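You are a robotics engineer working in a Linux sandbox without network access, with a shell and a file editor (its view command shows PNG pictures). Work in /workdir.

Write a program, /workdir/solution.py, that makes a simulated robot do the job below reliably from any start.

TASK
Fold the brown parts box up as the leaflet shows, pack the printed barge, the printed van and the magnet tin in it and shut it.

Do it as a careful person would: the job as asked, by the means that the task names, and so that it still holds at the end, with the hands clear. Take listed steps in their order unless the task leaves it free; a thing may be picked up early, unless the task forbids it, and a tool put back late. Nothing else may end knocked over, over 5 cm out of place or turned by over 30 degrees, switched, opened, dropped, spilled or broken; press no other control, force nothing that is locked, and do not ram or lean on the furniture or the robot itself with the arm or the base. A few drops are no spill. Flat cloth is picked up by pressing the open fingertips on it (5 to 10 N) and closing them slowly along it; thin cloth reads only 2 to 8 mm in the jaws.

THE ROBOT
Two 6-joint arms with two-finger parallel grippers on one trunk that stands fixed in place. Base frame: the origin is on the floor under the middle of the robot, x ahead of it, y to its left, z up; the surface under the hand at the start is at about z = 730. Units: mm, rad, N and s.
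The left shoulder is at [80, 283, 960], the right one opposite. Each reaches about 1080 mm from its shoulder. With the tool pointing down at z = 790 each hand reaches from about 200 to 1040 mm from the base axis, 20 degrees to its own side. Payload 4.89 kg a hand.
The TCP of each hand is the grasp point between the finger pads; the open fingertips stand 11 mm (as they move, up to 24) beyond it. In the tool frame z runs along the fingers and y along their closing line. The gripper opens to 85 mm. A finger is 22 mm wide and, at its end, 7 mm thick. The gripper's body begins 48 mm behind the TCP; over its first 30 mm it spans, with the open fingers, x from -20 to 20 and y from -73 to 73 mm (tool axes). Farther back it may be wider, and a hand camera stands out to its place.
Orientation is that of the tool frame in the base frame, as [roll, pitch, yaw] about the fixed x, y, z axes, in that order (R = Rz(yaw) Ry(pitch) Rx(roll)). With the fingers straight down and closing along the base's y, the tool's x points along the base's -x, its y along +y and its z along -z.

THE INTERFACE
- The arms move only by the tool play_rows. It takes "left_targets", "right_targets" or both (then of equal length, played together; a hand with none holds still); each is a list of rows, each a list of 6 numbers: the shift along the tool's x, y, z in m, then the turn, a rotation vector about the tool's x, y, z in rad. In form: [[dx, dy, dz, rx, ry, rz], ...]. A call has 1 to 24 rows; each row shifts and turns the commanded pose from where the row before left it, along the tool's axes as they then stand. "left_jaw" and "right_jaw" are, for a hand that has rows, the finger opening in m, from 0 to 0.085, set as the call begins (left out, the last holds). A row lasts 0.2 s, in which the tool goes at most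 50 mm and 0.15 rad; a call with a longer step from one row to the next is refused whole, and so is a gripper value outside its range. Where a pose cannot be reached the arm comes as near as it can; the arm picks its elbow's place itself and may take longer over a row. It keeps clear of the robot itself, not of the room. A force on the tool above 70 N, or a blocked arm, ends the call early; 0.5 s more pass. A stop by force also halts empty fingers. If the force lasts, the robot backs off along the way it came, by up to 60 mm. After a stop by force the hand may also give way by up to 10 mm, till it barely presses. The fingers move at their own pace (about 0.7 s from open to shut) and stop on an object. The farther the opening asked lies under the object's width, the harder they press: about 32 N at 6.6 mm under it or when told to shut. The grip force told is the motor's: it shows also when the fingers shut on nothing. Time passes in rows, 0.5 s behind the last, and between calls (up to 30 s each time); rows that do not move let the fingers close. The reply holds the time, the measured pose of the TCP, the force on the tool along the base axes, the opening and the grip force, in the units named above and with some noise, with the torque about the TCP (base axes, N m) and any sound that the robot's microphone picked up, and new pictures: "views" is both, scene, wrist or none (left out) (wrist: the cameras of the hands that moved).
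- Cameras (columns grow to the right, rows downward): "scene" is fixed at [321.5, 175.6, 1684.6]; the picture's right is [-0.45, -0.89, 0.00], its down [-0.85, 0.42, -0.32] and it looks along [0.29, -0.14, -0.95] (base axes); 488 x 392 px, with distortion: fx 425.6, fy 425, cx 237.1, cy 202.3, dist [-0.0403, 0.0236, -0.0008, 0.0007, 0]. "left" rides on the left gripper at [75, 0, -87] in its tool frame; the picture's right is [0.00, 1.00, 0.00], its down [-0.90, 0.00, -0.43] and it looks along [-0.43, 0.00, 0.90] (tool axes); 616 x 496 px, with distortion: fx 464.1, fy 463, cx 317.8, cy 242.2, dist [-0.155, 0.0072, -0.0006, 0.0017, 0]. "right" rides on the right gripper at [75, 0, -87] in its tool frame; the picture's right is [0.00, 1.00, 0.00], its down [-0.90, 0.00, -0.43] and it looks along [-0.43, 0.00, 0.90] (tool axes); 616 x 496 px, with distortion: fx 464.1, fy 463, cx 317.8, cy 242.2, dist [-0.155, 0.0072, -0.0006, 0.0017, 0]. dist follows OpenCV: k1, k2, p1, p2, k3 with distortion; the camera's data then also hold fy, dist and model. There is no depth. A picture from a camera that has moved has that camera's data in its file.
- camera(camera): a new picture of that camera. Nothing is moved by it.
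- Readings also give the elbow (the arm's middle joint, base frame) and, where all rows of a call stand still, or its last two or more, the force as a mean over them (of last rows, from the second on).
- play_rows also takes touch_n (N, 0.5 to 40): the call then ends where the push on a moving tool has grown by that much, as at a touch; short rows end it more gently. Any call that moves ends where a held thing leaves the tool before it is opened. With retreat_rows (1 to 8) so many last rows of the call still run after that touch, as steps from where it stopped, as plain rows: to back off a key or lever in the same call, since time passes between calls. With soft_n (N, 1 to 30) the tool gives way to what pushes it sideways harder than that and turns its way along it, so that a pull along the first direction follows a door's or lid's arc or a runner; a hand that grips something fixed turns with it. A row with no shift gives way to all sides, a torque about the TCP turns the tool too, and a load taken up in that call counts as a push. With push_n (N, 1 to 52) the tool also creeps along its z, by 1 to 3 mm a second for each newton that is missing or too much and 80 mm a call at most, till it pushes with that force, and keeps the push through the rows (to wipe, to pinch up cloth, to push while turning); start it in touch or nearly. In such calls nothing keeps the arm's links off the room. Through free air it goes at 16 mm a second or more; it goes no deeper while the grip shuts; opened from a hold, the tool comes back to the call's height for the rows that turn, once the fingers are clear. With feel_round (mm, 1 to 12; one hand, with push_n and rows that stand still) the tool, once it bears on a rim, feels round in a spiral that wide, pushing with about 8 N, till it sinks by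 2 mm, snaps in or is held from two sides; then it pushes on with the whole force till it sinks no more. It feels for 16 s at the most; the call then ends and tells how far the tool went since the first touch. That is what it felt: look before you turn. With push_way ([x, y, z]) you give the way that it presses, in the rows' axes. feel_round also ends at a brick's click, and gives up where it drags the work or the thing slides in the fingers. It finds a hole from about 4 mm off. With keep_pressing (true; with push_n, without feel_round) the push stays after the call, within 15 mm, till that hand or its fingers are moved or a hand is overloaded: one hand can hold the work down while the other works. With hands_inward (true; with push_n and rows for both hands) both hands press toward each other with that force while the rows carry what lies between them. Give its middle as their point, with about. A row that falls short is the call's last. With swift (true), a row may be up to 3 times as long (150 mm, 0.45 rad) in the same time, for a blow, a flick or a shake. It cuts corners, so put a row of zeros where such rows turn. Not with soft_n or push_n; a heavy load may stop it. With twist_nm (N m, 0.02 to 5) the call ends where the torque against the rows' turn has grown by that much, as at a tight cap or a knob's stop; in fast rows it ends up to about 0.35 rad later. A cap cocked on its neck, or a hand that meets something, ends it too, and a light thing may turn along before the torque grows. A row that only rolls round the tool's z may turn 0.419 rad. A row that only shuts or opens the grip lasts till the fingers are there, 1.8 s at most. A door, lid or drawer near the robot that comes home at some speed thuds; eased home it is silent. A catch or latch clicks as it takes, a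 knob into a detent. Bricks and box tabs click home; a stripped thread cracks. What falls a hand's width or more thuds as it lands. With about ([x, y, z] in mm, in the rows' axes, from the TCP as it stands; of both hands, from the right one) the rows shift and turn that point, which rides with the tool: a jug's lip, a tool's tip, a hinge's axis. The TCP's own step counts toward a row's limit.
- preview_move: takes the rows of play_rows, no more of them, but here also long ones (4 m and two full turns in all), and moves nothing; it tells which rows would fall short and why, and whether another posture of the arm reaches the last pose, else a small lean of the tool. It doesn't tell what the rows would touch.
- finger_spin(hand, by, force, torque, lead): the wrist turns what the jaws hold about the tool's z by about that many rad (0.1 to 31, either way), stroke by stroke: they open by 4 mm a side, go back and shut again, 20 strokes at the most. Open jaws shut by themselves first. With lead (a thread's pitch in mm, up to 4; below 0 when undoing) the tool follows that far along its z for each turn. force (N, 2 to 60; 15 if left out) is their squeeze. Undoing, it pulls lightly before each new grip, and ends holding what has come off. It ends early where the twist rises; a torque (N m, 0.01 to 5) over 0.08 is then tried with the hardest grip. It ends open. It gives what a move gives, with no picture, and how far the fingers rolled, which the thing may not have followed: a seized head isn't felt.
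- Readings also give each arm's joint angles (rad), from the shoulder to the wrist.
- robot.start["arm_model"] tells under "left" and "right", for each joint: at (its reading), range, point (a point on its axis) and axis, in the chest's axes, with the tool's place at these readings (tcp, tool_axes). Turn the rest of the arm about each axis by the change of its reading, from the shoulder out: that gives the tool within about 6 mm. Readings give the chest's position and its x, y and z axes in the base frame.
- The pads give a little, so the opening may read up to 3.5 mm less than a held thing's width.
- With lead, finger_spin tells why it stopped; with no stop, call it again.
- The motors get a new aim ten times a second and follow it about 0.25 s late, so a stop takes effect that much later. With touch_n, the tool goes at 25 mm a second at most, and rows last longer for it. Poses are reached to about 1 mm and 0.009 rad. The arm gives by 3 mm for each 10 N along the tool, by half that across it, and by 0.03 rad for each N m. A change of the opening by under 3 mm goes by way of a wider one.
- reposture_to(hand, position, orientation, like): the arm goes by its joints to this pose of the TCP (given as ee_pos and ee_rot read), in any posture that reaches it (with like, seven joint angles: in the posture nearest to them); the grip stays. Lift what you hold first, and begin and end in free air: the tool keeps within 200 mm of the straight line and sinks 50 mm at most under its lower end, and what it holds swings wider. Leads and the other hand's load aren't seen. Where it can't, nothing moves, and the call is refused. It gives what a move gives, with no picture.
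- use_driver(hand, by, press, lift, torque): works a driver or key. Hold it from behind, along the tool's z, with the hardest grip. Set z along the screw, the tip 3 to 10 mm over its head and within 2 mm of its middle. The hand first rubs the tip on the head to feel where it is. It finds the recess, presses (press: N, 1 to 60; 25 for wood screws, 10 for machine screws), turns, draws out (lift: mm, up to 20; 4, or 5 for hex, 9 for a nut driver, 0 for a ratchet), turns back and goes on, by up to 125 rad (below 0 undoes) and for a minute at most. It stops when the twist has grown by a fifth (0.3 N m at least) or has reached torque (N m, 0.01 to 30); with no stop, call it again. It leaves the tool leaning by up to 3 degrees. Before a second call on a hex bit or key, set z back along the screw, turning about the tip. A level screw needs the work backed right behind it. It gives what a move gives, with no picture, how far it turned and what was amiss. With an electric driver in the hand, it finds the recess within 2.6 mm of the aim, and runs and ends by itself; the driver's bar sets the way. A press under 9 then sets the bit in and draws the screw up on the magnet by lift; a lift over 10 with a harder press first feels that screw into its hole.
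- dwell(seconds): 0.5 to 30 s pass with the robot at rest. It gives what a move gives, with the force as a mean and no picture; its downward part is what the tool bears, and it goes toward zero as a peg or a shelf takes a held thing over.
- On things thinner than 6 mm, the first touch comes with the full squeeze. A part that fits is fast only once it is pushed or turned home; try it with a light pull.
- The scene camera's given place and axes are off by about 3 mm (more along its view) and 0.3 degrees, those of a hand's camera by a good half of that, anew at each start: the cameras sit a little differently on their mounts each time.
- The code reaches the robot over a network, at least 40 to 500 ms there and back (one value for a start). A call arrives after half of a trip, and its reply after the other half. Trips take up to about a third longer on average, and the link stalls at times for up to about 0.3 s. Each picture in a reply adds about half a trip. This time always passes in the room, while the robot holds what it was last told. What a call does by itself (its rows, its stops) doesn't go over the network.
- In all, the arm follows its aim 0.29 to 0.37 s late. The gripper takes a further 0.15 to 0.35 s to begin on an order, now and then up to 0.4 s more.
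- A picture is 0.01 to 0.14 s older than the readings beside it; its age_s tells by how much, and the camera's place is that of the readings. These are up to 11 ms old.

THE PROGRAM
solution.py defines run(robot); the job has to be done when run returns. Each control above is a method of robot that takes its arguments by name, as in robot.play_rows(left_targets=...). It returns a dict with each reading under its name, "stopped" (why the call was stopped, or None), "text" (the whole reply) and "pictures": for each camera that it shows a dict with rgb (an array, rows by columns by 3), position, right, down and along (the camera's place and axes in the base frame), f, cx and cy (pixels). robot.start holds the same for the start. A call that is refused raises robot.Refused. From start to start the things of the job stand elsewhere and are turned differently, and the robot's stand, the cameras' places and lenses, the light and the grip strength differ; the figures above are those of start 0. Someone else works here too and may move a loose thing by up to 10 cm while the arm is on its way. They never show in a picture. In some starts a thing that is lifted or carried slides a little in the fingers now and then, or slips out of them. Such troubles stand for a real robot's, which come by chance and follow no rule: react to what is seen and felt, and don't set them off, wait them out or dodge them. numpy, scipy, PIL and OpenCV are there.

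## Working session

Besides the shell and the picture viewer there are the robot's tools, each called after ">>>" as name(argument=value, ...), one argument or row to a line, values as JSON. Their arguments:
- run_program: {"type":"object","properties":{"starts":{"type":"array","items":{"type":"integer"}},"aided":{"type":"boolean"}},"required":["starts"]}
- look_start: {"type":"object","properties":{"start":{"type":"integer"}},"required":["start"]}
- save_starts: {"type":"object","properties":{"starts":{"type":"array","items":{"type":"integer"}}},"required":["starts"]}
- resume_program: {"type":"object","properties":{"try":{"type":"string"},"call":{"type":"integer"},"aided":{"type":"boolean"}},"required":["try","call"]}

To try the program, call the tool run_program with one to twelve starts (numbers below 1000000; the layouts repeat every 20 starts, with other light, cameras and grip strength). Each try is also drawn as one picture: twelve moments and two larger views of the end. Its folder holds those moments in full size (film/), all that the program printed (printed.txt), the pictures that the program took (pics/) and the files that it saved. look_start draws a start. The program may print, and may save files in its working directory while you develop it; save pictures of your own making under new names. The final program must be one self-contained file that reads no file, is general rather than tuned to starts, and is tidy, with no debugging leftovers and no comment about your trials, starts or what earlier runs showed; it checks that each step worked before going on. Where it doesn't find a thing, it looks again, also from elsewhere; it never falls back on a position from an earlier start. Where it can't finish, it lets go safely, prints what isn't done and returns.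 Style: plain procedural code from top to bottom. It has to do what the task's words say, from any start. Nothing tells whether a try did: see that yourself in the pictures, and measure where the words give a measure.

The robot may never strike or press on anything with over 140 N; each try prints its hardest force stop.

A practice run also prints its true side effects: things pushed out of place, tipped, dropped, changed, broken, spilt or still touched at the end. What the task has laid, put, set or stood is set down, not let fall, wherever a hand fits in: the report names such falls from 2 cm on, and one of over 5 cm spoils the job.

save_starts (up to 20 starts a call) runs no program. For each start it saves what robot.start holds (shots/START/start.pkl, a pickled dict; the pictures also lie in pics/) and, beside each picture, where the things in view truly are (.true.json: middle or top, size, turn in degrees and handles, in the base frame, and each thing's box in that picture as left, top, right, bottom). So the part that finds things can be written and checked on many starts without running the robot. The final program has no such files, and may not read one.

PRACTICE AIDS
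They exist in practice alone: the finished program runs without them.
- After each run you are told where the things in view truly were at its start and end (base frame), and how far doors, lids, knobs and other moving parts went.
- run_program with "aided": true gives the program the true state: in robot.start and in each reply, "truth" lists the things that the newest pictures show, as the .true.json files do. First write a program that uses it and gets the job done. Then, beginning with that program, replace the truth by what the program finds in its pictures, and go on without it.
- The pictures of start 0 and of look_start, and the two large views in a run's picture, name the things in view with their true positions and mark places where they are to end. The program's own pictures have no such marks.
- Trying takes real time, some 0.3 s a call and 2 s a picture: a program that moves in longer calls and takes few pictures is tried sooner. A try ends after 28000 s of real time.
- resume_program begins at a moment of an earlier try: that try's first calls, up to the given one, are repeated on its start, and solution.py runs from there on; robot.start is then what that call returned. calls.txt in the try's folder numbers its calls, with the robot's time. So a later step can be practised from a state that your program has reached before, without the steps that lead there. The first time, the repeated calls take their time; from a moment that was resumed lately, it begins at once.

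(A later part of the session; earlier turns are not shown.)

```bash
cd /workdir; ls; wc -l src/*.py
```

```text
__pycache__
dev
pics
runs
shots
solution.py
src
start0
tmp
   69 src/dev.py
  148 src/p1_base.py
   76 src/p2_arm.py
  177 src/p3_vision.py
   95 src/p4_map.py
  157 src/p5_paths.py
  133 src/p6_plan.py
  386 src/p7_motion.py
  444 src/p8_steps.py
   94 src/p9_run.py
 1779 total
```

```bash
cd /workdir; cat src/p1_base.py src/p5*.py
```

```text
"""Fold the parts box, pack the barge, the van and the tin in it, and shut it.

Lengths are in mm, forces in N and angles in degrees.  A pose is a 4 x 4 matrix.  The box
frame lies on the table under the middle of the box's floor, x to its right, y toward its lid.
"""
from itertools import product
from types import SimpleNamespace

import cv2
import numpy as np
from scipy.spatial import cKDTree
from scipy.spatial.transform import Rotation

HANDS = {'left': 1, 'right': -1}
OTHER = {'left': 'right', 'right': 'left'}
UP = np.array([0.0, 0.0, 1.0])
FRONT, BACK = (0, -1), (0, 1)
CARD = 3.0
TRIES = 5
MAP_MIDDLE, MAP_HALF = (600, -100), 800
CELL = 0.4  # map cells to the mm

# Each item: its length, width and height, then its middle and the heading of its length in the
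# box, and whether the jaws close along its length.
ITEMS = {
    'van': ((48, 24, 19), (27, -16), 0, False),
    'barge': ((86, 31, 18), (-40, 4), 90, False),
    'tin': ((54, 40, 17), (27, 26), 0, True),
}


def both_halves(points):
    """An outline that is symmetric in x, from its right half."""
    return points + [(-x, y) for x, y in points[::-1]]


# Each panel of the flat blank: its parent, a point of its crease, the way out from it, its outline.
PANELS = {
    'floor': (None, None, None, both_halves([(81.5, -61.5), (81.5, 61.5)])),
    'front wall': ('floor', (0, -61.5), FRONT, both_halves([(83, -106.5), (83, -61.5)])),
    'wall top': ('front wall', (0, -106.5), FRONT, both_halves([(78.5, -113.2), (78.5, -106.5)])),
    'inner wall': ('wall top', (0, -113.2), FRONT, both_halves(
        [(27, -156), (27, -159), (62, -159), (62, -156), (76, -156), (76, -113.2)])),
    'back wall': ('floor', (0, 61.5), BACK, both_halves([(83, 61.5), (83, 106.5)])),
    'lid': ('back wall', (0, 106.5), BACK, both_halves([(77, 106.5), (77, 219.6)])),
    'flap': ('lid', (0, 219.6), BACK, both_halves([(72, 219.6), (72, 240), (60, 257)])),
}
for _name, _sign in (('right', 1), ('left', -1)):
    for _panel, _parent, (_x, _y), (_dx, _dy), _outline in (
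        ('side', 'floor', (81.5, 0), (1, 0), [(81.5, -58.5), (126.5, -58.5), (126.5, 58.5), (81.5, 58.5)]),
        ('front ear', _name + ' side', (104, -58.5), FRONT,
         [(84.5, -58.5), (84.5, -116), (115, -116), (124.5, -96), (124.5, -58.5)]),
        ('back ear', _name + ' side', (104, 58.5), BACK,
         [(84.5, 58.5), (84.5, 110.5), (115, 110.5), (124.5, 91), (124.5, 58.5)]),
        ('wing', 'lid', (77, 176), (1, 0),
         [(77, 113), (93, 119), (102, 131), (114.5, 153), (114.5, 199), (77, 213)]),
    ):
        PANELS[f'{_name} {_panel}'] = (
            _parent, (_sign * _x, _y), (_sign * _dx, _dy), [(_sign * x, y) for x, y in _outline])

LOCKED_FRONT = {'front wall': 89, 'wall top': 86, 'inner wall': 93}
SPRUNG_FRONT = {'front wall': 50, 'wall top': 45, 'inner wall': 55}

state = SimpleNamespace()


class Trouble(Exception):
    """A step could not be done."""


# ------------------------------------------------------------------------------------ geometry

def unit(vector):
    vector = np.asarray(vector, float)
    return vector / np.linalg.norm(vector, axis=-1, keepdims=True)


def heading(angle):
    return np.array([np.cos(np.radians(angle)), np.sin(np.radians(angle))])


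def bearing(vector):
    return np.degrees(np.arctan2(vector[1], vector[0]))


def wrapped(angle, period=360):
    return (angle + period / 2) % period - period / 2


def level(xy, z=0.0):
    return np.array([xy[0], xy[1], z], float)


def pose(position, axes):
    matrix = np.eye(4)
    matrix[:3, :3], matrix[:3, 3] = axes, position
    return matrix


def shifted(poses, offset):
    return pose(offset, np.eye(3)) @ poses


def raised(poses, height):
    return shifted(poses, UP * height)


def backed(poses, distance):
    return poses @ pose(-UP * distance, np.eye(3))


def carried(frame, points):
    return np.asarray(points, float) @ frame[:3, :3].T + frame[:3, 3]


def table_frame(place):
    """The frame on the table at a place (x, y, heading)."""
    cos, sin = heading(place[2])
    return pose(level(place, state.table), [[cos, -sin, 0], [sin, cos, 0], [0, 0, 1]])


def tool_axes(out, lean=0.0):
    """Fingers down, the camera toward `out`, and the wrist leaning that way."""
    out = unit(level(out))
    cos, sin = heading(lean)
    x, z = out * cos - UP * sin, -out * sin - UP * cos
    return np.column_stack([x, np.cross(z, x), z])


def tip_depth(opening):
    """How far the fingertips stand beyond the TCP."""
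    return np.sqrt(57.15 ** 2 - (opening / 2 - 4.9) ** 2) - 32.05


def box_faces(folds):
    """Both faces of every panel in the box frame, for the given crease angles."""
    frames, faces = {}, {}
    for name, (parent, crease, out, outline) in PANELS.items():
        frames[name] = frames.get(parent, np.eye(4))
        if folds.get(name):
            turn = cv2.Rodrigues(np.array([out[1], -out[0], 0]) * np.radians(folds[name]))[0]
            pivot = level(crease, CARD / 2)
            frames[name] = frames[name] @ pose(pivot - turn @ pivot, turn)
        corners = [(x, y, z) for z in (0, CARD) for x, y in outline]
        faces[name] = carried(frames[name], corners).reshape(2, -1, 3)
    return faces


# ------------------------------------------------------------------- tool paths in the box frame

FLOOR_EDGE = 61.5
WALL = 45.0
LID = 114.6
TAB = 36


def fingers(crease, out, point, lean=0.0, corner=-1):
    """Shut fingers, narrow side to the box, with the tip's inner (-1) or outer (+1) corner at a
    point given as (outward, upward) from a crease."""
    axes = tool_axes(out, lean)
    where = level(crease, CARD / 2) + level(out) * point[0] + UP * point[1]
    return pose(where - axes @ (10 * corner, 0, 23), axes)


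def at_front(point, lean, corner=-1):
    return fingers((0, -FLOOR_EDGE), FRONT, point, lean, corner)


def at_back(point, lean, corner=-1):
    return fingers((0, FLOOR_EDGE), BACK, point, lean, corner)


def behind(angle, distance):
    """Where the tip's corner is when it bears on the outer face of a panel raised to this angle."""
    return distance * heading(angle) - 2.5 * heading(angle + 90)


def on_lid(wall, lid, distance):
    return WALL * heading(wall) + behind(wall + lid, distance)


def sweep_path(crease, out, length, top, lean=20, depth=11):
    """Get under a panel that stands off the table, and fold it over to `top`."""
    path = []
    for angle in np.linspace(15, top, int((top - 15) / 7) + 2):
        tilt = max(0, min(np.interp(angle, [25, 60], [lean - 10, lean]), 174 - angle))
        if angle < 90 - tilt:
            point = (length * heading(angle) - 1.5 * heading(angle + 90)
                     - depth * heading(90 - tilt) + heading(-tilt))
        else:
            point = behind(angle, length - depth)
        lowest = 20 * np.sin(np.radians(tilt)) + 3.5
        if angle < 57 and point[1] < lowest:
            point = point + (lowest - point[1]) * np.array([np.tan(np.radians(tilt)), 1])
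        path.append(fingers(crease, out, point, tilt))
    return np.array([shifted(path[0], level(out) * 8)] + path)


def ear_path(side, end):
    """Swing an ear of a raised side inward, far enough that it springs back to square."""
    crease = np.array([side * 84.5, end * 58.5, 16])
    tip = np.array([(a * x, b * y, 0) for x, y in ((11, 6.5), (7, 12)) for a in (1, -1) for b in (1, -1)])
    path = []
    for angle in np.linspace(-60, 162, 25):
        axes = tool_axes((side, 0), np.interp(angle, [90, 150], [10, -2]))
        cos, sin = heading(angle)
        along, normal = np.array([-side * sin, end * cos, 0]), np.array([-side * cos, -end * sin, 0])
        where = crease + 38 * along - normal * (1.5 + (tip @ axes.T @ normal).max())
        path.append(pose(where - 24 * axes[:, 2], axes))


def inner_wall_path(way, creased=False):
    """Carry the front wall up by its inner wall, roll that over the ears, and push it down inside.

    The wall stays short of square until the ears have drawn the sides upright.  Once it is creased
    the wall stands half up, and is pushed by its own face instead.
    """
    if creased:
        start = (((62, 24), 10), ((42, 27), 10), ((20, 36), 10), ((4, 41), 10), ((2, 47), 10), ((-3, 49), 10),
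                 ((-15, 49), 6), ((-28, 47), 0))
    else:
        start = (((101, 11), 10), ((93, 11), 10), ((87, 22), 10), ((77, 37), 10), ((60, 56), 10), ((39, 71), 10),
                 ((17, 78), 8), ((-7, 75), 4), ((-27, 63), 0), ((-34, 53), 0))
    path = [at_front(point, lean) for point, lean in start]
    path += [at_front(point, 0, 1) for point in ((-15, 46), (-15, 40), (-20, 34), (-23, 27), (-23, 16), (-22, 5))]
    return shifted(np.array(path), (TAB * way, 0, 0))


def at_tab(point, way, lean=0):
    return shifted(at_front(point, lean, 1), (TAB * way, 0, 0))


def astride_tab(way):
    return pose((TAB * way, -58.3, 7 + tip_depth(10)), tool_axes((way, 0)))


def holding(tip, out, lean=30):
    axes = tool_axes(out, lean)
    return pose(np.array(tip, float) - 24 * axes[:, 2], axes)


def wall_top_holds(way):
    """Ways to press on the top of the front wall, leaning away from the hand that holds its tab."""
    return np.array([holding((-52 * way, -55.5, 66), heading(90 + 90 * way + turn), lean)
                     for lean in (40, 25) for turn in (0, 25, -25, 45, -45)])


def holds_at(point, away):
    """Ways to pin the flat card at a point, leaning more or less away from the other hand."""
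    return np.array([holding(level(point, CARD + 11), heading(bearing(away) + turn))
                     for turn in (0, 30, -30, 60, -60)])


WALL_HOLD = holding((0, -52.5, 62), FRONT, 45)
RAISE_BACK_WALL = np.array(
    [*sweep_path((0, FLOOR_EDGE + WALL), BACK, LID, 66, lean=38, depth=14)]
    + [at_back(on_lid(*place), lean) for place, lean in (
        ((0, 70, 50), 38), ((0, 72, 20), 40), ((5, 65, 20), 40), ((20, 52, 24), 38), ((40, 45, 30), 34),
        ((60, 42, 36), 30), ((80, 42, 43), 30), ((92, 44, 50), 30))])
LEAVE_BACK_WALL = np.array([at_back(on_lid(*place), 30) for place in ((70, 35, 40), (45, 25, 35), (30, 20, 30))])
BRING_LID = np.array(
    [at_back(on_lid(*place), 30) for place in (
        (35, 30, 25), (45, 35, 25), (55, 42, 25), (65, 48, 25), (75, 52, 25), (86, 54, 27), (89, 56, 40),
        (89, 57, 62))])
TUCK_FLAP = np.array([at_front((-FLOOR_EDGE - y, z - CARD / 2), 6)
                      for y, z in ((-85, 84), (-72, 82), (-66, 75), (-58, 64), (-49, 53))])
LEAVE_FLAP = np.array([at_front((18, 58), 6), at_front((38, 88), 30)])
LOWER_LID = np.array([at_back(on_lid(89, lid, 42), 30, 1) for lid in (63, 69, 75, 81)])
PRESS_LID = np.array([at_back(on_lid(89, lid, distance), 30, 1) for lid, distance in ((87, 44), (92, 50))])


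def step(out, holds, footing, *ways):
    """What the planner needs to know of a step: the way out, the holder's choices, the points where
    the worker needs the table, and for each way to do it the worker's paths."""
    return SimpleNamespace(out=out, holds=holds, footing=footing,
                           ways=[np.concatenate([[*path[::3], path[-1]] for path in paths]) for paths in ways])


def side_step(side):
    crease, out = (81.5 * side, 0), (side, 0)
    paths = [[fingers(crease, out, (WALL + 6, 0))], sweep_path(crease, out, WALL, 160),
             ear_path(side, -1), ear_path(side, 1), [raised(ear_path(side, end)[0], 55) for end in (-1, 1)]]
    return step(out, holds_at((-18 * side, 0), (-side, 0)), [(145 * side, 0)], paths)


def wing_step(side):
    crease, out = (77 * side, 176), (side, 0)
    paths = [[fingers(crease, out, (43.5, 0))], sweep_path(crease, out, 37.5, 170, depth=9)]
    return step(out, holds_at((-14 * side, 162), (-side, 0)), [(133 * side, 176)], paths)


STEPS = {
    'right side': side_step(1),
    'left side': side_step(-1),
    'front': step(FRONT, holds_at((0, 30), BACK), [(TAB, -173), (-TAB, -173)],
                  *[[[at_tab((123, 0), way)], inner_wall_path(way), [astride_tab(way)]] for way in (1, -1)]),
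    'right wing': wing_step(1),
    'left wing': wing_step(-1),
    'flap': step(BACK, holds_at((0, 145), FRONT), [(0, 275)], [[at_back((202, 0), 0)], [at_back((176, 34), 0)]]),
    'lid': step(BACK, WALL_HOLD[None], [(0, 275)],
                [[at_back((205, 5), 0)], [backed(RAISE_BACK_WALL[0], 30)], RAISE_BACK_WALL, BRING_LID, PRESS_LID]),
}
```

```bash
cd /workdir; cat src/p6*.py src/p7*.py
```

```text
# ------------------------------------------------------------------------------------ planning

def face_points(corners, spacing):
    """Points spread over a flat convex face."""
    rim = np.concatenate([np.linspace(a, b, int(np.linalg.norm(b - a) / spacing) + 2)
                          for a, b in zip(corners, np.roll(corners, 1, 0))])
    middle = corners.mean(0)
    rings = int(np.linalg.norm(corners - middle, axis=1).max() / spacing) + 2
    return np.linspace(rim, middle[None], rings).reshape(-1, 3)


def box_points(folds, spacing=14):
    return np.concatenate([face_points(faces[1], spacing) for faces in box_faces(folds).values()])


def item_points(name, place):
    length, width, height = ITEMS[name][0]
    corners = np.array([(1, 1, 2), (1, -1, 2), (-1, -1, 2), (-1, 1, 2)]) * (length, width, height) / 2
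    return carried(table_frame(place), face_points(corners, 10))


def wall_top_hold(hand, way, frame):
    """The hand's best pose to press on the front wall while the other holds a tab, and its room."""
    holds = wall_top_holds(way)
    room = np.min([clearance(hand, frame @ poses, 0, [state.scenery], arm_spheres(OTHER[hand], (frame @ other)[None]))
                   for poses, other in ((raised(holds, -14), at_tab((-9, 2), way)), (backed(holds, 50), at_tab((-9, 2), way)),
                                        (raised(holds, -14), raised(astride_tab(way), 35)))], axis=0)
    best = np.argmax(np.minimum(room, 12))
    return holds[best], room[best]


def cast(name, place):
    """The best worker, hold and way for a step with the box at this place, and the room they leave."""
    task, frame = STEPS[name], table_frame(place)
    options = []
    for worker in HANDS:
        holder = OTHER[worker]
        holding_room = clearance(holder, frame @ task.holds, 0, [state.scenery])
        for way, poses in zip((1, -1), task.ways):
            working_room = clearance(worker, frame @ poses, 0, [state.scenery]).min()
            if name == 'front' and working_room > -20:
                working_room = min(working_room, wall_top_hold(holder, way, frame)[1])
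            for index, hold in enumerate(frame @ task.holds):
                room = min(working_room, holding_room[index])
                if room > -20:
                    room = min(room, clearance(worker, frame @ poses, other=arm_spheres(holder, hold[None])).min())
                options.append((min(room, 25) - 0.5 * index, room, worker, index, way))
    _, room, worker, index, way = max(options)
    return SimpleNamespace(room=room, worker=worker, holder=OTHER[worker], hold=task.holds[index], way=way)


def slide_path(place):
    """The places that the box passes on its way to this one, turning about the blank's middle."""
    ends = np.array([state.box, place])
    ends[:, :2] += [49 * heading(end[2] + 90) for end in ends]
    path = np.linspace(*ends, 9)
    path[:, :2] -= [49 * heading(between[2] + 90) for between in path]
    return path


def slide_holds(place):
    """Where the hands press to slide the box there: one hand will do unless it has to turn."""
    frames = np.array([table_frame(between) for between in slide_path(place)])
    on_floor = [holding((0, -15, CARD + 2), heading(angle), 12) for angle in (-90, -45, -135, 0, 180)]
    on_lid_ = [holding((0, y, CARD + 2), heading(angle), 12) for y in (190, 135) for angle in (90, 45, 135, 0, 180)]
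    for hand in sorted(HANDS, key=lambda hand: -HANDS[hand] * state.box[1]):
        for hold in on_floor:
            if clearance(hand, frames @ hold, 0, [state.scenery]).min() < 3:
                continue
            if place[2] == state.box[2]:
                return {hand: hold}
            for second in on_lid_:
                borne = on_map(state.room, (frames @ second)[:, :3, 3]).min() > 10
                if borne and all(
                        clearance(OTHER[hand], frame @ second, 0, [state.scenery],
                                  arm_spheres(hand, (frame @ hold)[None]))[0] > 3 for frame in frames[::2]):
                    return {hand: hold, OTHER[hand]: second}
    return None


def keep_out(names, place):
    """Where no item may lie while the box is brought to this place and these steps are done there."""
    low = []
    for name in names:
        centres, radii, _ = arm_spheres('left', np.concatenate(STEPS[name].ways))
        low.append(centres[centres[..., 2] - radii < 24])
    points = [carried(table_frame(place), np.concatenate(low))]
    if np.any(place != state.box):
        card = box_points(state.folds)
        points += [carried(table_frame(between), card) for between in slide_path(place)]
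    return cKDTree(np.concatenate(points)[:, :2])


def in_the_way(zone, name, place, margin=20):
    return zone.query(item_points(name, place)[:, :2])[0].min() < margin


def best_place(names):
    """The place, as near as may be, where the table and the arms allow these steps."""
    outline = np.concatenate([faces[0] for faces in box_faces(state.folds).values()])
    footing = np.array([level(point) for name in names for point in STEPS[name].footing]
                       + [(x, y, 0) for x in (-75, 75) for y in (-55, 55)])
    shifts = np.mgrid[-300:301:15, -300:301:15].reshape(2, -1).T
    travel = np.linalg.norm(shifts, axis=1)
    options = []
    for turn in (0, 20, -20, 40, -40, 60, -60, 80, -80):
        frame = table_frame(state.box + (0, 0, turn))
        room = on_map(state.room, shifts[:, None] + carried(frame, footing)[:, :2]).min(1)
        gap = on_map(state.gap, shifts[:, None] + carried(frame, outline)[:, :2]).min(1)
        cost = (0.2 * travel + 20 * ((travel > 0) | (turn != 0)) + 25 * (turn != 0) + 0.5 * abs(turn)
                + 4 * np.maximum(12 - room, 0) + 4 * np.maximum(12 - gap, 0))
        options += [(cost[i], *shifts[i], turn) for i in np.flatnonzero((room > 0) & (gap > 0))]
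    least, best = np.inf, None
    for cost, *change in sorted(options)[:1500]:
        if cost >= least:
            break
        place = state.box + change
        gaps = [on_map(state.gap, carried(table_frame(between), outline)).min() for between in slide_path(place)]
        cost += np.inf if min(gaps) < min(gaps[0], 5) else 0
        for name in names[::-1]:
            if cost < least:
                room = cast(name, place).room
                cost += np.inf if room < 0 else 6 * max(7 - room, 0)
        if cost < least:
            zone = keep_out(names, place)
            cost += 30 * sum(in_the_way(zone, *item) for item in state.items.items())
        if cost < least and (not any(change) or slide_holds(place)):
            least, best = cost, place
    if best is None:
        raise Trouble('there is no room on the table to go on')
    return best


# -------------------------------------------------------------------------------------- motion

def apart(first, second):
    """The shift and the turn (a rotation vector in the first pose's axes) between two poses."""
    return second[:3, 3] - first[:3, 3], Rotation.from_matrix(first[:3, :3].T @ second[:3, :3]).as_rotvec()


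def split_rows(paths, stride):
    """Cut the hands' paths into rows of equal number, with the pose that each row ends at."""
    rows, reached = {hand: [] for hand in paths}, {hand: [state.aim[hand]] for hand in paths}
    for targets in zip(*paths.values()):
        gaps = {hand: apart(reached[hand][-1], target) for hand, target in zip(paths, targets)}
        count = 1 + int(max(max(np.linalg.norm(shift) / stride, np.linalg.norm(turn) / 0.13)
                            for shift, turn in gaps.values()) - 1e-6)
        for hand, (shift, turn) in gaps.items():
            for _ in range(count):
                position, axes = reached[hand][-1][:3, 3], reached[hand][-1][:3, :3]
                rows[hand].append(np.r_[axes.T @ shift / count / 1000, turn / count].tolist())
                axes = axes @ Rotation.from_rotvec(turn / count).as_matrix()
                reached[hand].append(pose(position + shift / count, axes))
    return rows, reached


def play(paths, stride=40, jaw=None, **options):
    """Move the hands through their poses, `stride` mm a row; true if an asked-for touch ended it."""
    rows, reached = split_rows(paths, stride)
    count = len(next(iter(rows.values())))
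    for first in range(0, count, 24):
        arguments = {hand + '_targets': rows[hand][first:first + 24] for hand in paths}
        if jaw is not None:
            arguments.update({hand + '_jaw': jaw / 1000 for hand in paths})
        try:
            state.reading = state.robot.play_rows(**arguments, **options)
        except state.robot.Refused as refusal:
            raise Trouble(str(refusal))
        stopped = state.reading['stopped']
        state.clicks += sum(line.count('click') for line in state.reading['text'].splitlines() if 'heard' in line)
        for hand in paths:
            state.aim[hand] = measured(hand) if stopped else reached[hand][min(first + 24, count)]
        if stopped and 'left the tool' in stopped:
            if state.load:
                raise Trouble(f'the {state.load} slipped out of the fingers')
            return play({hand: path[-1:] for hand, path in paths.items()}, stride, jaw, **options)
        if stopped and 'touch_n' not in options:
            raise Trouble(stopped)
        if stopped:
            return True
    return False


def move(hand, poses, stride=40, rest=0, **options):
    """Move one hand through poses and keep it at the last for `rest` rows."""
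    poses = list(np.reshape(poses, (-1, 4, 4)))
    return play({hand: poses + poses[-1:] * rest}, stride, **options)


def nudge(hand, offset, stride=40, **options):
    return move(hand, shifted(state.aim[hand], offset), stride, **options)


def glide(hand, poses, stride=40, **options):
    """A move that ends in free air, where the arm's small offset and the force's zero are taken anew."""
    move(hand, poses, stride, rest=3, **options)
    if np.linalg.norm(apart(state.aim[hand], measured(hand))[0]) > 20:
        raise Trouble(f'the {hand} arm fell short')
    state.aim[hand], state.zero[hand] = measured(hand), np.array(state.reading[hand + '_force'])


def wait(seconds):
    state.reading = state.robot.dwell(seconds=seconds)


def box_way(direction):
    """A direction of the box frame in the base frame."""
    return table_frame(state.box)[:3, :3] @ direction


def force(hand, direction):
    """The force on a hand along a direction of the box frame."""
    return (state.reading[hand + '_force'] - state.zero[hand]) @ box_way(direction)


def opening(hand):
    return state.reading[hand + '_opening']


def placed(poses):
    """Poses of the box frame in the base frame."""
    return table_frame(state.box) @ poses


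def blend(hand, start, end):
    """Poses from one to the other, with the wrist spinning the way that keeps it inside its range."""
    spins = arm_joints(hand, np.array([start, end])).spin
    tilt = np.degrees(np.linalg.norm(end[:3, 2] - start[:3, 2]))
    count = 2 + int(max(np.linalg.norm(end[:3, 3] - start[:3, 3]) / 35, (abs(spins[1] - spins[0]) + tilt) / 6))
    poses = np.linspace(start, end, count)
    along = poses[:, :3, 2] = unit(poses[:, :3, 2])
    link = arm_joints(hand, poses).link
    cos, sin = heading(np.linspace(*spins, count))[:, :, None]
    poses[:, :3, 0] = -link * cos - np.cross(along, link) * sin
    poses[:, :3, 1] = np.cross(along, poses[:, :3, 0])
    return poses[1:]


def things(without=None):
    """Point clouds of all that a hand must keep clear of."""
    points = [item_points(name, place) for name, place in state.items.items() if name != without]
    if state.box is not None:
        points.append(carried(table_frame(state.box), box_points(state.folds)))
    return [state.scenery] + ([cKDTree(np.concatenate(points))] if points else [])


def routes(hand, start, end):
    """Waypoints worth trying between two poses, the plainest first."""
    def above(point, height):
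        return raised(point, max(0, state.table + height - point[2, 3]))

    yield [start, end]
    if state.load:
        for angle in (-90, -45, -135, 0, 180):
            via = pose(level(state.box[:2] + 170 * heading(state.box[2] + angle), start[2, 3]), end[:3, :3])
            if on_map(state.room, via[:3, 3]) > 10:
                yield [start, via, end]
    for height in (130, 220, 310):
        yield [start, above(start, height), above(end, height), end]
    yield [start, backed(start, 60), backed(end, 80), end]
    for height, (x, y) in product((220, 310), ((0, 130), (-130, 130), (-130, 0), (-130, 260), (0, 260), (130, 130))):
        aside = (x, y * HANDS[hand], 0)
        first, last = above(start, height), above(end, height)
        yield [start, first, shifted(first, aside), shifted(last, aside), last, end]
        yield [start, shifted(first, aside), shifted(last, aside), backed(end, 80), end]


def travel(hand, target, jaw=None):
    """Take a hand to a pose through free air."""
    start, obstacles, other = state.aim[hand], things(state.load), spheres_now(OTHER[hand])
    width = np.clip(max(opening(hand), jaw or 0), 0, 85)
    options = []
    for route in routes(hand, start, target):
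        legs = [blend(hand, a, b) for a, b in zip(route, route[1:]) if not np.allclose(a, b)]
        path = np.concatenate([start[None], *legs, target[None]])
        room = clearance(hand, path, width, obstacles, other)
        steps = np.arange(len(path))
        wanted = np.minimum(np.minimum(room[0] + steps, room[-1] + steps[::-1]) - 2, 25 if state.load else 12)
        options.append(((room - wanted).min(), path[1:]))
        if options[-1][0] >= 0:
            break
    margin, path = max(options, key=lambda option: option[0])
    if margin < -12:
        raise Trouble(f'the {hand} hand has no free way')
    glide(hand, path, jaw=jaw)


def park(hand):
    """Take a hand out of the way, to its own side."""
    for x, y in ((310, 480), (230, 660), (110, 780)):
        spot = np.array([x, y * HANDS[hand]])
        if state.box is None or np.linalg.norm(spot - state.box[:2]) > 430:
            break
    target = pose(level(spot, state.table + 320), tool_axes((60, 420 * HANDS[hand]) - spot))
    if np.linalg.norm(apart(state.aim[hand], target)[0]) > 20:
        travel(hand, target)


def withdraw(hand, height=70):
    """Lift a hand straight off the work."""
    glide(hand, raised(state.aim[hand], height), 15)


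def pin(hand, hold, push=25):
    """Press the box down with shut fingers, from a pose just over it, and keep pressing."""
    travel(hand, raised(backed(hold, 50), 15), jaw=0)
    if move(hand, hold, 10, touch_n=5):
        raise Trouble('the box is not where it was seen')
    state.pinning, state.push = hand, push
    move(hand, state.aim[hand], rest=2, push_n=push, push_way=(-hold[2, :3]).tolist(), keep_pressing=True)
    if not 2 < hold[2, 3] - measured(hand)[2, 3] < 22:
        raise Trouble('the box is not where it was seen')


def unpin():
    hand, state.pinning = state.pinning, None
    if hand:
        state.aim[hand][:3, 3] = measured(hand)[:3, 3]
        glide(hand, raised(state.aim[hand], 10 + state.push / 2))


# ------------------------------------------------------------------------------------- looking

def take_picture(name):
    picture = dict(state.robot.camera(camera=name)['pictures'][name], name=name)
    picture['position'] = picture['position'] + state.mounts[name] @ [picture['right'], picture['down']]
    picture['arms'] = []
    for hand in HANDS:
        centres, radii, _ = spheres_now(hand)
        in_view = FINGER_SPHERES if hand == name and opening(hand) > 60 else slice(None)
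        picture['arms'] += zip(centres[0, in_view], radii[in_view] + 3)
    return picture


def look_from(hand, poses, jaw=0):
    """Take a hand's picture from the first of these poses that it can take."""
    room = clearance(hand, np.array(poses), jaw, things(), spheres_now(OTHER[hand]))
    if room.max() < 0:
        raise Trouble(f'the {hand} hand cannot look there')
    travel(hand, poses[np.argmax(np.minimum(room, 10))], jaw)
    return take_picture(hand)


def overhead(hand, spot, height):
    """Poses with the camera looking straight down on a spot or short of it, the handiest first."""
    found = []
    for short in (0, 70, 140):
        above = level(spot[:2] + short * unit((60, 420 * HANDS[hand]) - spot[:2]), state.table + height)
        poses = np.array([pose(above - axes @ (75, 0, -87), axes)
                          for axes in (tool_axes(heading(angle), -25) for angle in range(0, 360, 30))])
        found += list(poses[np.argsort(abs(arm_joints(hand, poses).spin))])
    return found


def look_down(hand, spot, height):
    park(OTHER[hand])
    return look_from(hand, overhead(hand, np.array(spot, float), height), 85)


def nearer_hand(spot):
    return 'left' if spot[1] > 0 else 'right'


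def box_point(point):
    return carried(table_frame(state.box), level(point))


def move_box(place):
    """Note a new place of the box, and with it of all that is packed."""
    for name in state.packed:
        shift = table_frame(place) @ np.linalg.inv(table_frame(state.box))
        x, y, _ = carried(shift, level(state.items[name]))
        state.items[name] = np.array([x, y, state.items[name][2] + place[2] - state.box[2]])
    state.box = place


def see_box(picture, loose=()):
    """Find the box in a picture, near where it was or else anywhere; true if it was found."""
    loose = loose or state.unsure
    sure, fair = (0.55, 0.45) if picture['name'] == 'scene' else (0.8, 0.6)
    fits = [] if state.box is None else [fit_box(picture, state.box, state.folds, loose)]
    if not fits or fits[0].agreement < sure:
        middle, half = (MAP_MIDDLE, 550) if state.box is None else (state.box, 200)
        fits += [fit_box(picture, place, state.folds, loose) for place in search_box(picture, middle, half)
                 if not state.folds or abs(wrapped(place[2] - state.box[2])) < 90]
    best = max(fits, key=lambda fit: fit.agreement)
    if best.agreement < fair:
        return False
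    move_box(best.place)
    state.folds, state.colours[picture['name']] = best.folds, best.colour
    return True


def inspect(loose=(), focus=(0, 40)):
    """Look at the box from above, with the other hand out of the way, and return the picture."""
    hand = nearer_hand(state.box)
    for hand, height in ((hand, 380), (OTHER[hand], 460)):
        picture = look_down(hand, box_point(focus), height)
        if see_box(picture, loose):
            note_items(picture, list(state.items), state.box, 330, 0.6)
            return picture
    raise Trouble('the box is not to be seen')


def confirm(creases, focus=(0, 40), slack=15):
    """See that these creases have stayed as they were folded."""
    folded = {name: state.folds[name] for name in creases}
    inspect(creases, focus)
    for name, angle in folded.items():
        if state.folds[name] < angle - slack:
            raise Trouble(f'the {name} did not stay folded')
    state.folds.update(folded)


def lid_is_down():
    """Look at the box aslant, from where a lid that stood ajar would show against the bare table."""
    hand = nearer_hand(state.box)
    park(OTHER[hand])
    views = []
    for angle in sorted((0, 180, 30, 150, 60, 120, 90),
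                        key=lambda angle: -min(on_map(state.room, box_point((0, -50) - 150 * heading(angle))), 45)):
        axes = tool_axes(heading(angle), 20)
        views.append(pose(level(230 * heading(angle), 260) - axes @ (75, 0, -87), axes))
    picture = look_from(hand, placed(np.array(views)), 85)
    if not see_box(picture):
        return False
    view = top_view(picture, state.box, 270, 1.0)
    shut, ajar = (silhouette(view, state.box, {**state.folds, 'lid': angle}) for angle in (90, 80))
    return card_evidence(view, state.colours[hand])[ajar & ~grown(shut, 4)].mean() < 0


def camera_plane(picture):
    return np.array([picture['right'], picture['down']])[:, :2]


def set_camera_right(picture, shift):
    """Correct a camera's place so that what it showed moves by this shift."""
    state.mounts[picture['name']] = state.mounts[picture['name']] + camera_plane(picture) @ shift
    picture['position'] = picture['position'] + level(shift)


def calibrate():
    """Set the hands' cameras right by views of the blank from opposite sides; return the views."""
    hand = nearer_hand(state.box)
    for _ in range(3):
        pictures, places = [look_down(hand, box_point((0, 49)), 460)], []
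        across = state.aim[hand][:3, 0]
        poses = overhead(hand, box_point((0, 49)), 460)
        pictures.append(look_from(hand, sorted(poses, key=lambda view: round(view[:3, 0] @ across)), 85))
        pictures.append(look_down(OTHER[hand], box_point((0, 49)), 460))
        for picture in pictures:
            if see_box(picture):
                places.append(state.box[:2])
        if len(places) == 3 and np.ptp(places, axis=0).max() < 14:
            first, second = camera_plane(pictures[0]).T, camera_plane(pictures[1]).T
            true_place = places[0] + first @ np.linalg.lstsq(first - second, places[1] - places[0], None)[0]
            set_camera_right(pictures[1], true_place - places[1])
            set_camera_right(pictures[2], true_place - places[2])
            state.box[:2] = true_place
            return pictures[1:]
    raise Trouble('the views of the box do not agree')


def survey():
    """Find the blank, set the cameras right by it, and map the table."""
    for hand in HANDS:
        glide(hand, raised(state.aim[hand], max(0, state.table + 320 - state.aim[hand][2, 3])), jaw=0)
        park(hand)
    spots = [(550, 0), (500, -300), (500, 300), (350, -150), (700, -150)]
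    found = see_box(take_picture('scene'))
    while spots and not found:
        spot = spots.pop(0)
        found = see_box(look_down(nearer_hand(spot), spot, 520))
    if not found:
        raise Trouble('the box is not to be seen')
    pictures = calibrate()
    for hand in HANDS:
        park(hand)
    scene = take_picture('scene')
    place = state.box
    if see_box(scene) and np.linalg.norm(place[:2] - state.box[:2]) < 25:
        set_camera_right(scene, place[:2] - state.box[:2])
        state.box = place
    for picture in pictures + [scene]:
        add_to_map(picture)
    finish_map()
    return scene


def note_items(picture, names, middle, half, scale, least=0.62):
    """Note those of these items that the picture shows, and return their names."""
    found = find_items(picture, names, middle, half, scale, least)
    state.items.update(found)
    return set(found)


def locate_items(names, scene=None):
    """Find these items on the table: with the scene camera, or else with the hands' cameras."""
    if scene is None:
        for hand in HANDS:
            park(hand)
        scene = take_picture('scene')
    missing = set(names) - note_items(scene, names, state.box, 620, 0.5)
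    spots = [state.box[:2] + 270 * heading(angle) for angle in range(0, 360, 45)] + [state.box[:2]]
    spots.sort(key=lambda spot: -on_map(state.room, spot))
    for spot in [state.items[name][:2] for name in missing if name in state.items] + spots:
        if missing and on_map(distance_from(state.support), spot) < 40 * CELL:
            picture = look_down(nearer_hand(spot), spot, 460)
            add_to_map(picture)
            finish_map()
            missing -= note_items(picture, missing, spot, 400, 0.7, 0.5)
    if missing:
        raise Trouble(f'the {" and the ".join(missing)} cannot be found')
    for name in names:
        spot = np.int32((state.items[name][:2] - MAP_MIDDLE + MAP_HALF) * CELL)
        state.bare |= cv2.circle(np.zeros(state.bare.shape, np.uint8), spot, int(45 * CELL), 1, -1) > 0
    finish_map()
```

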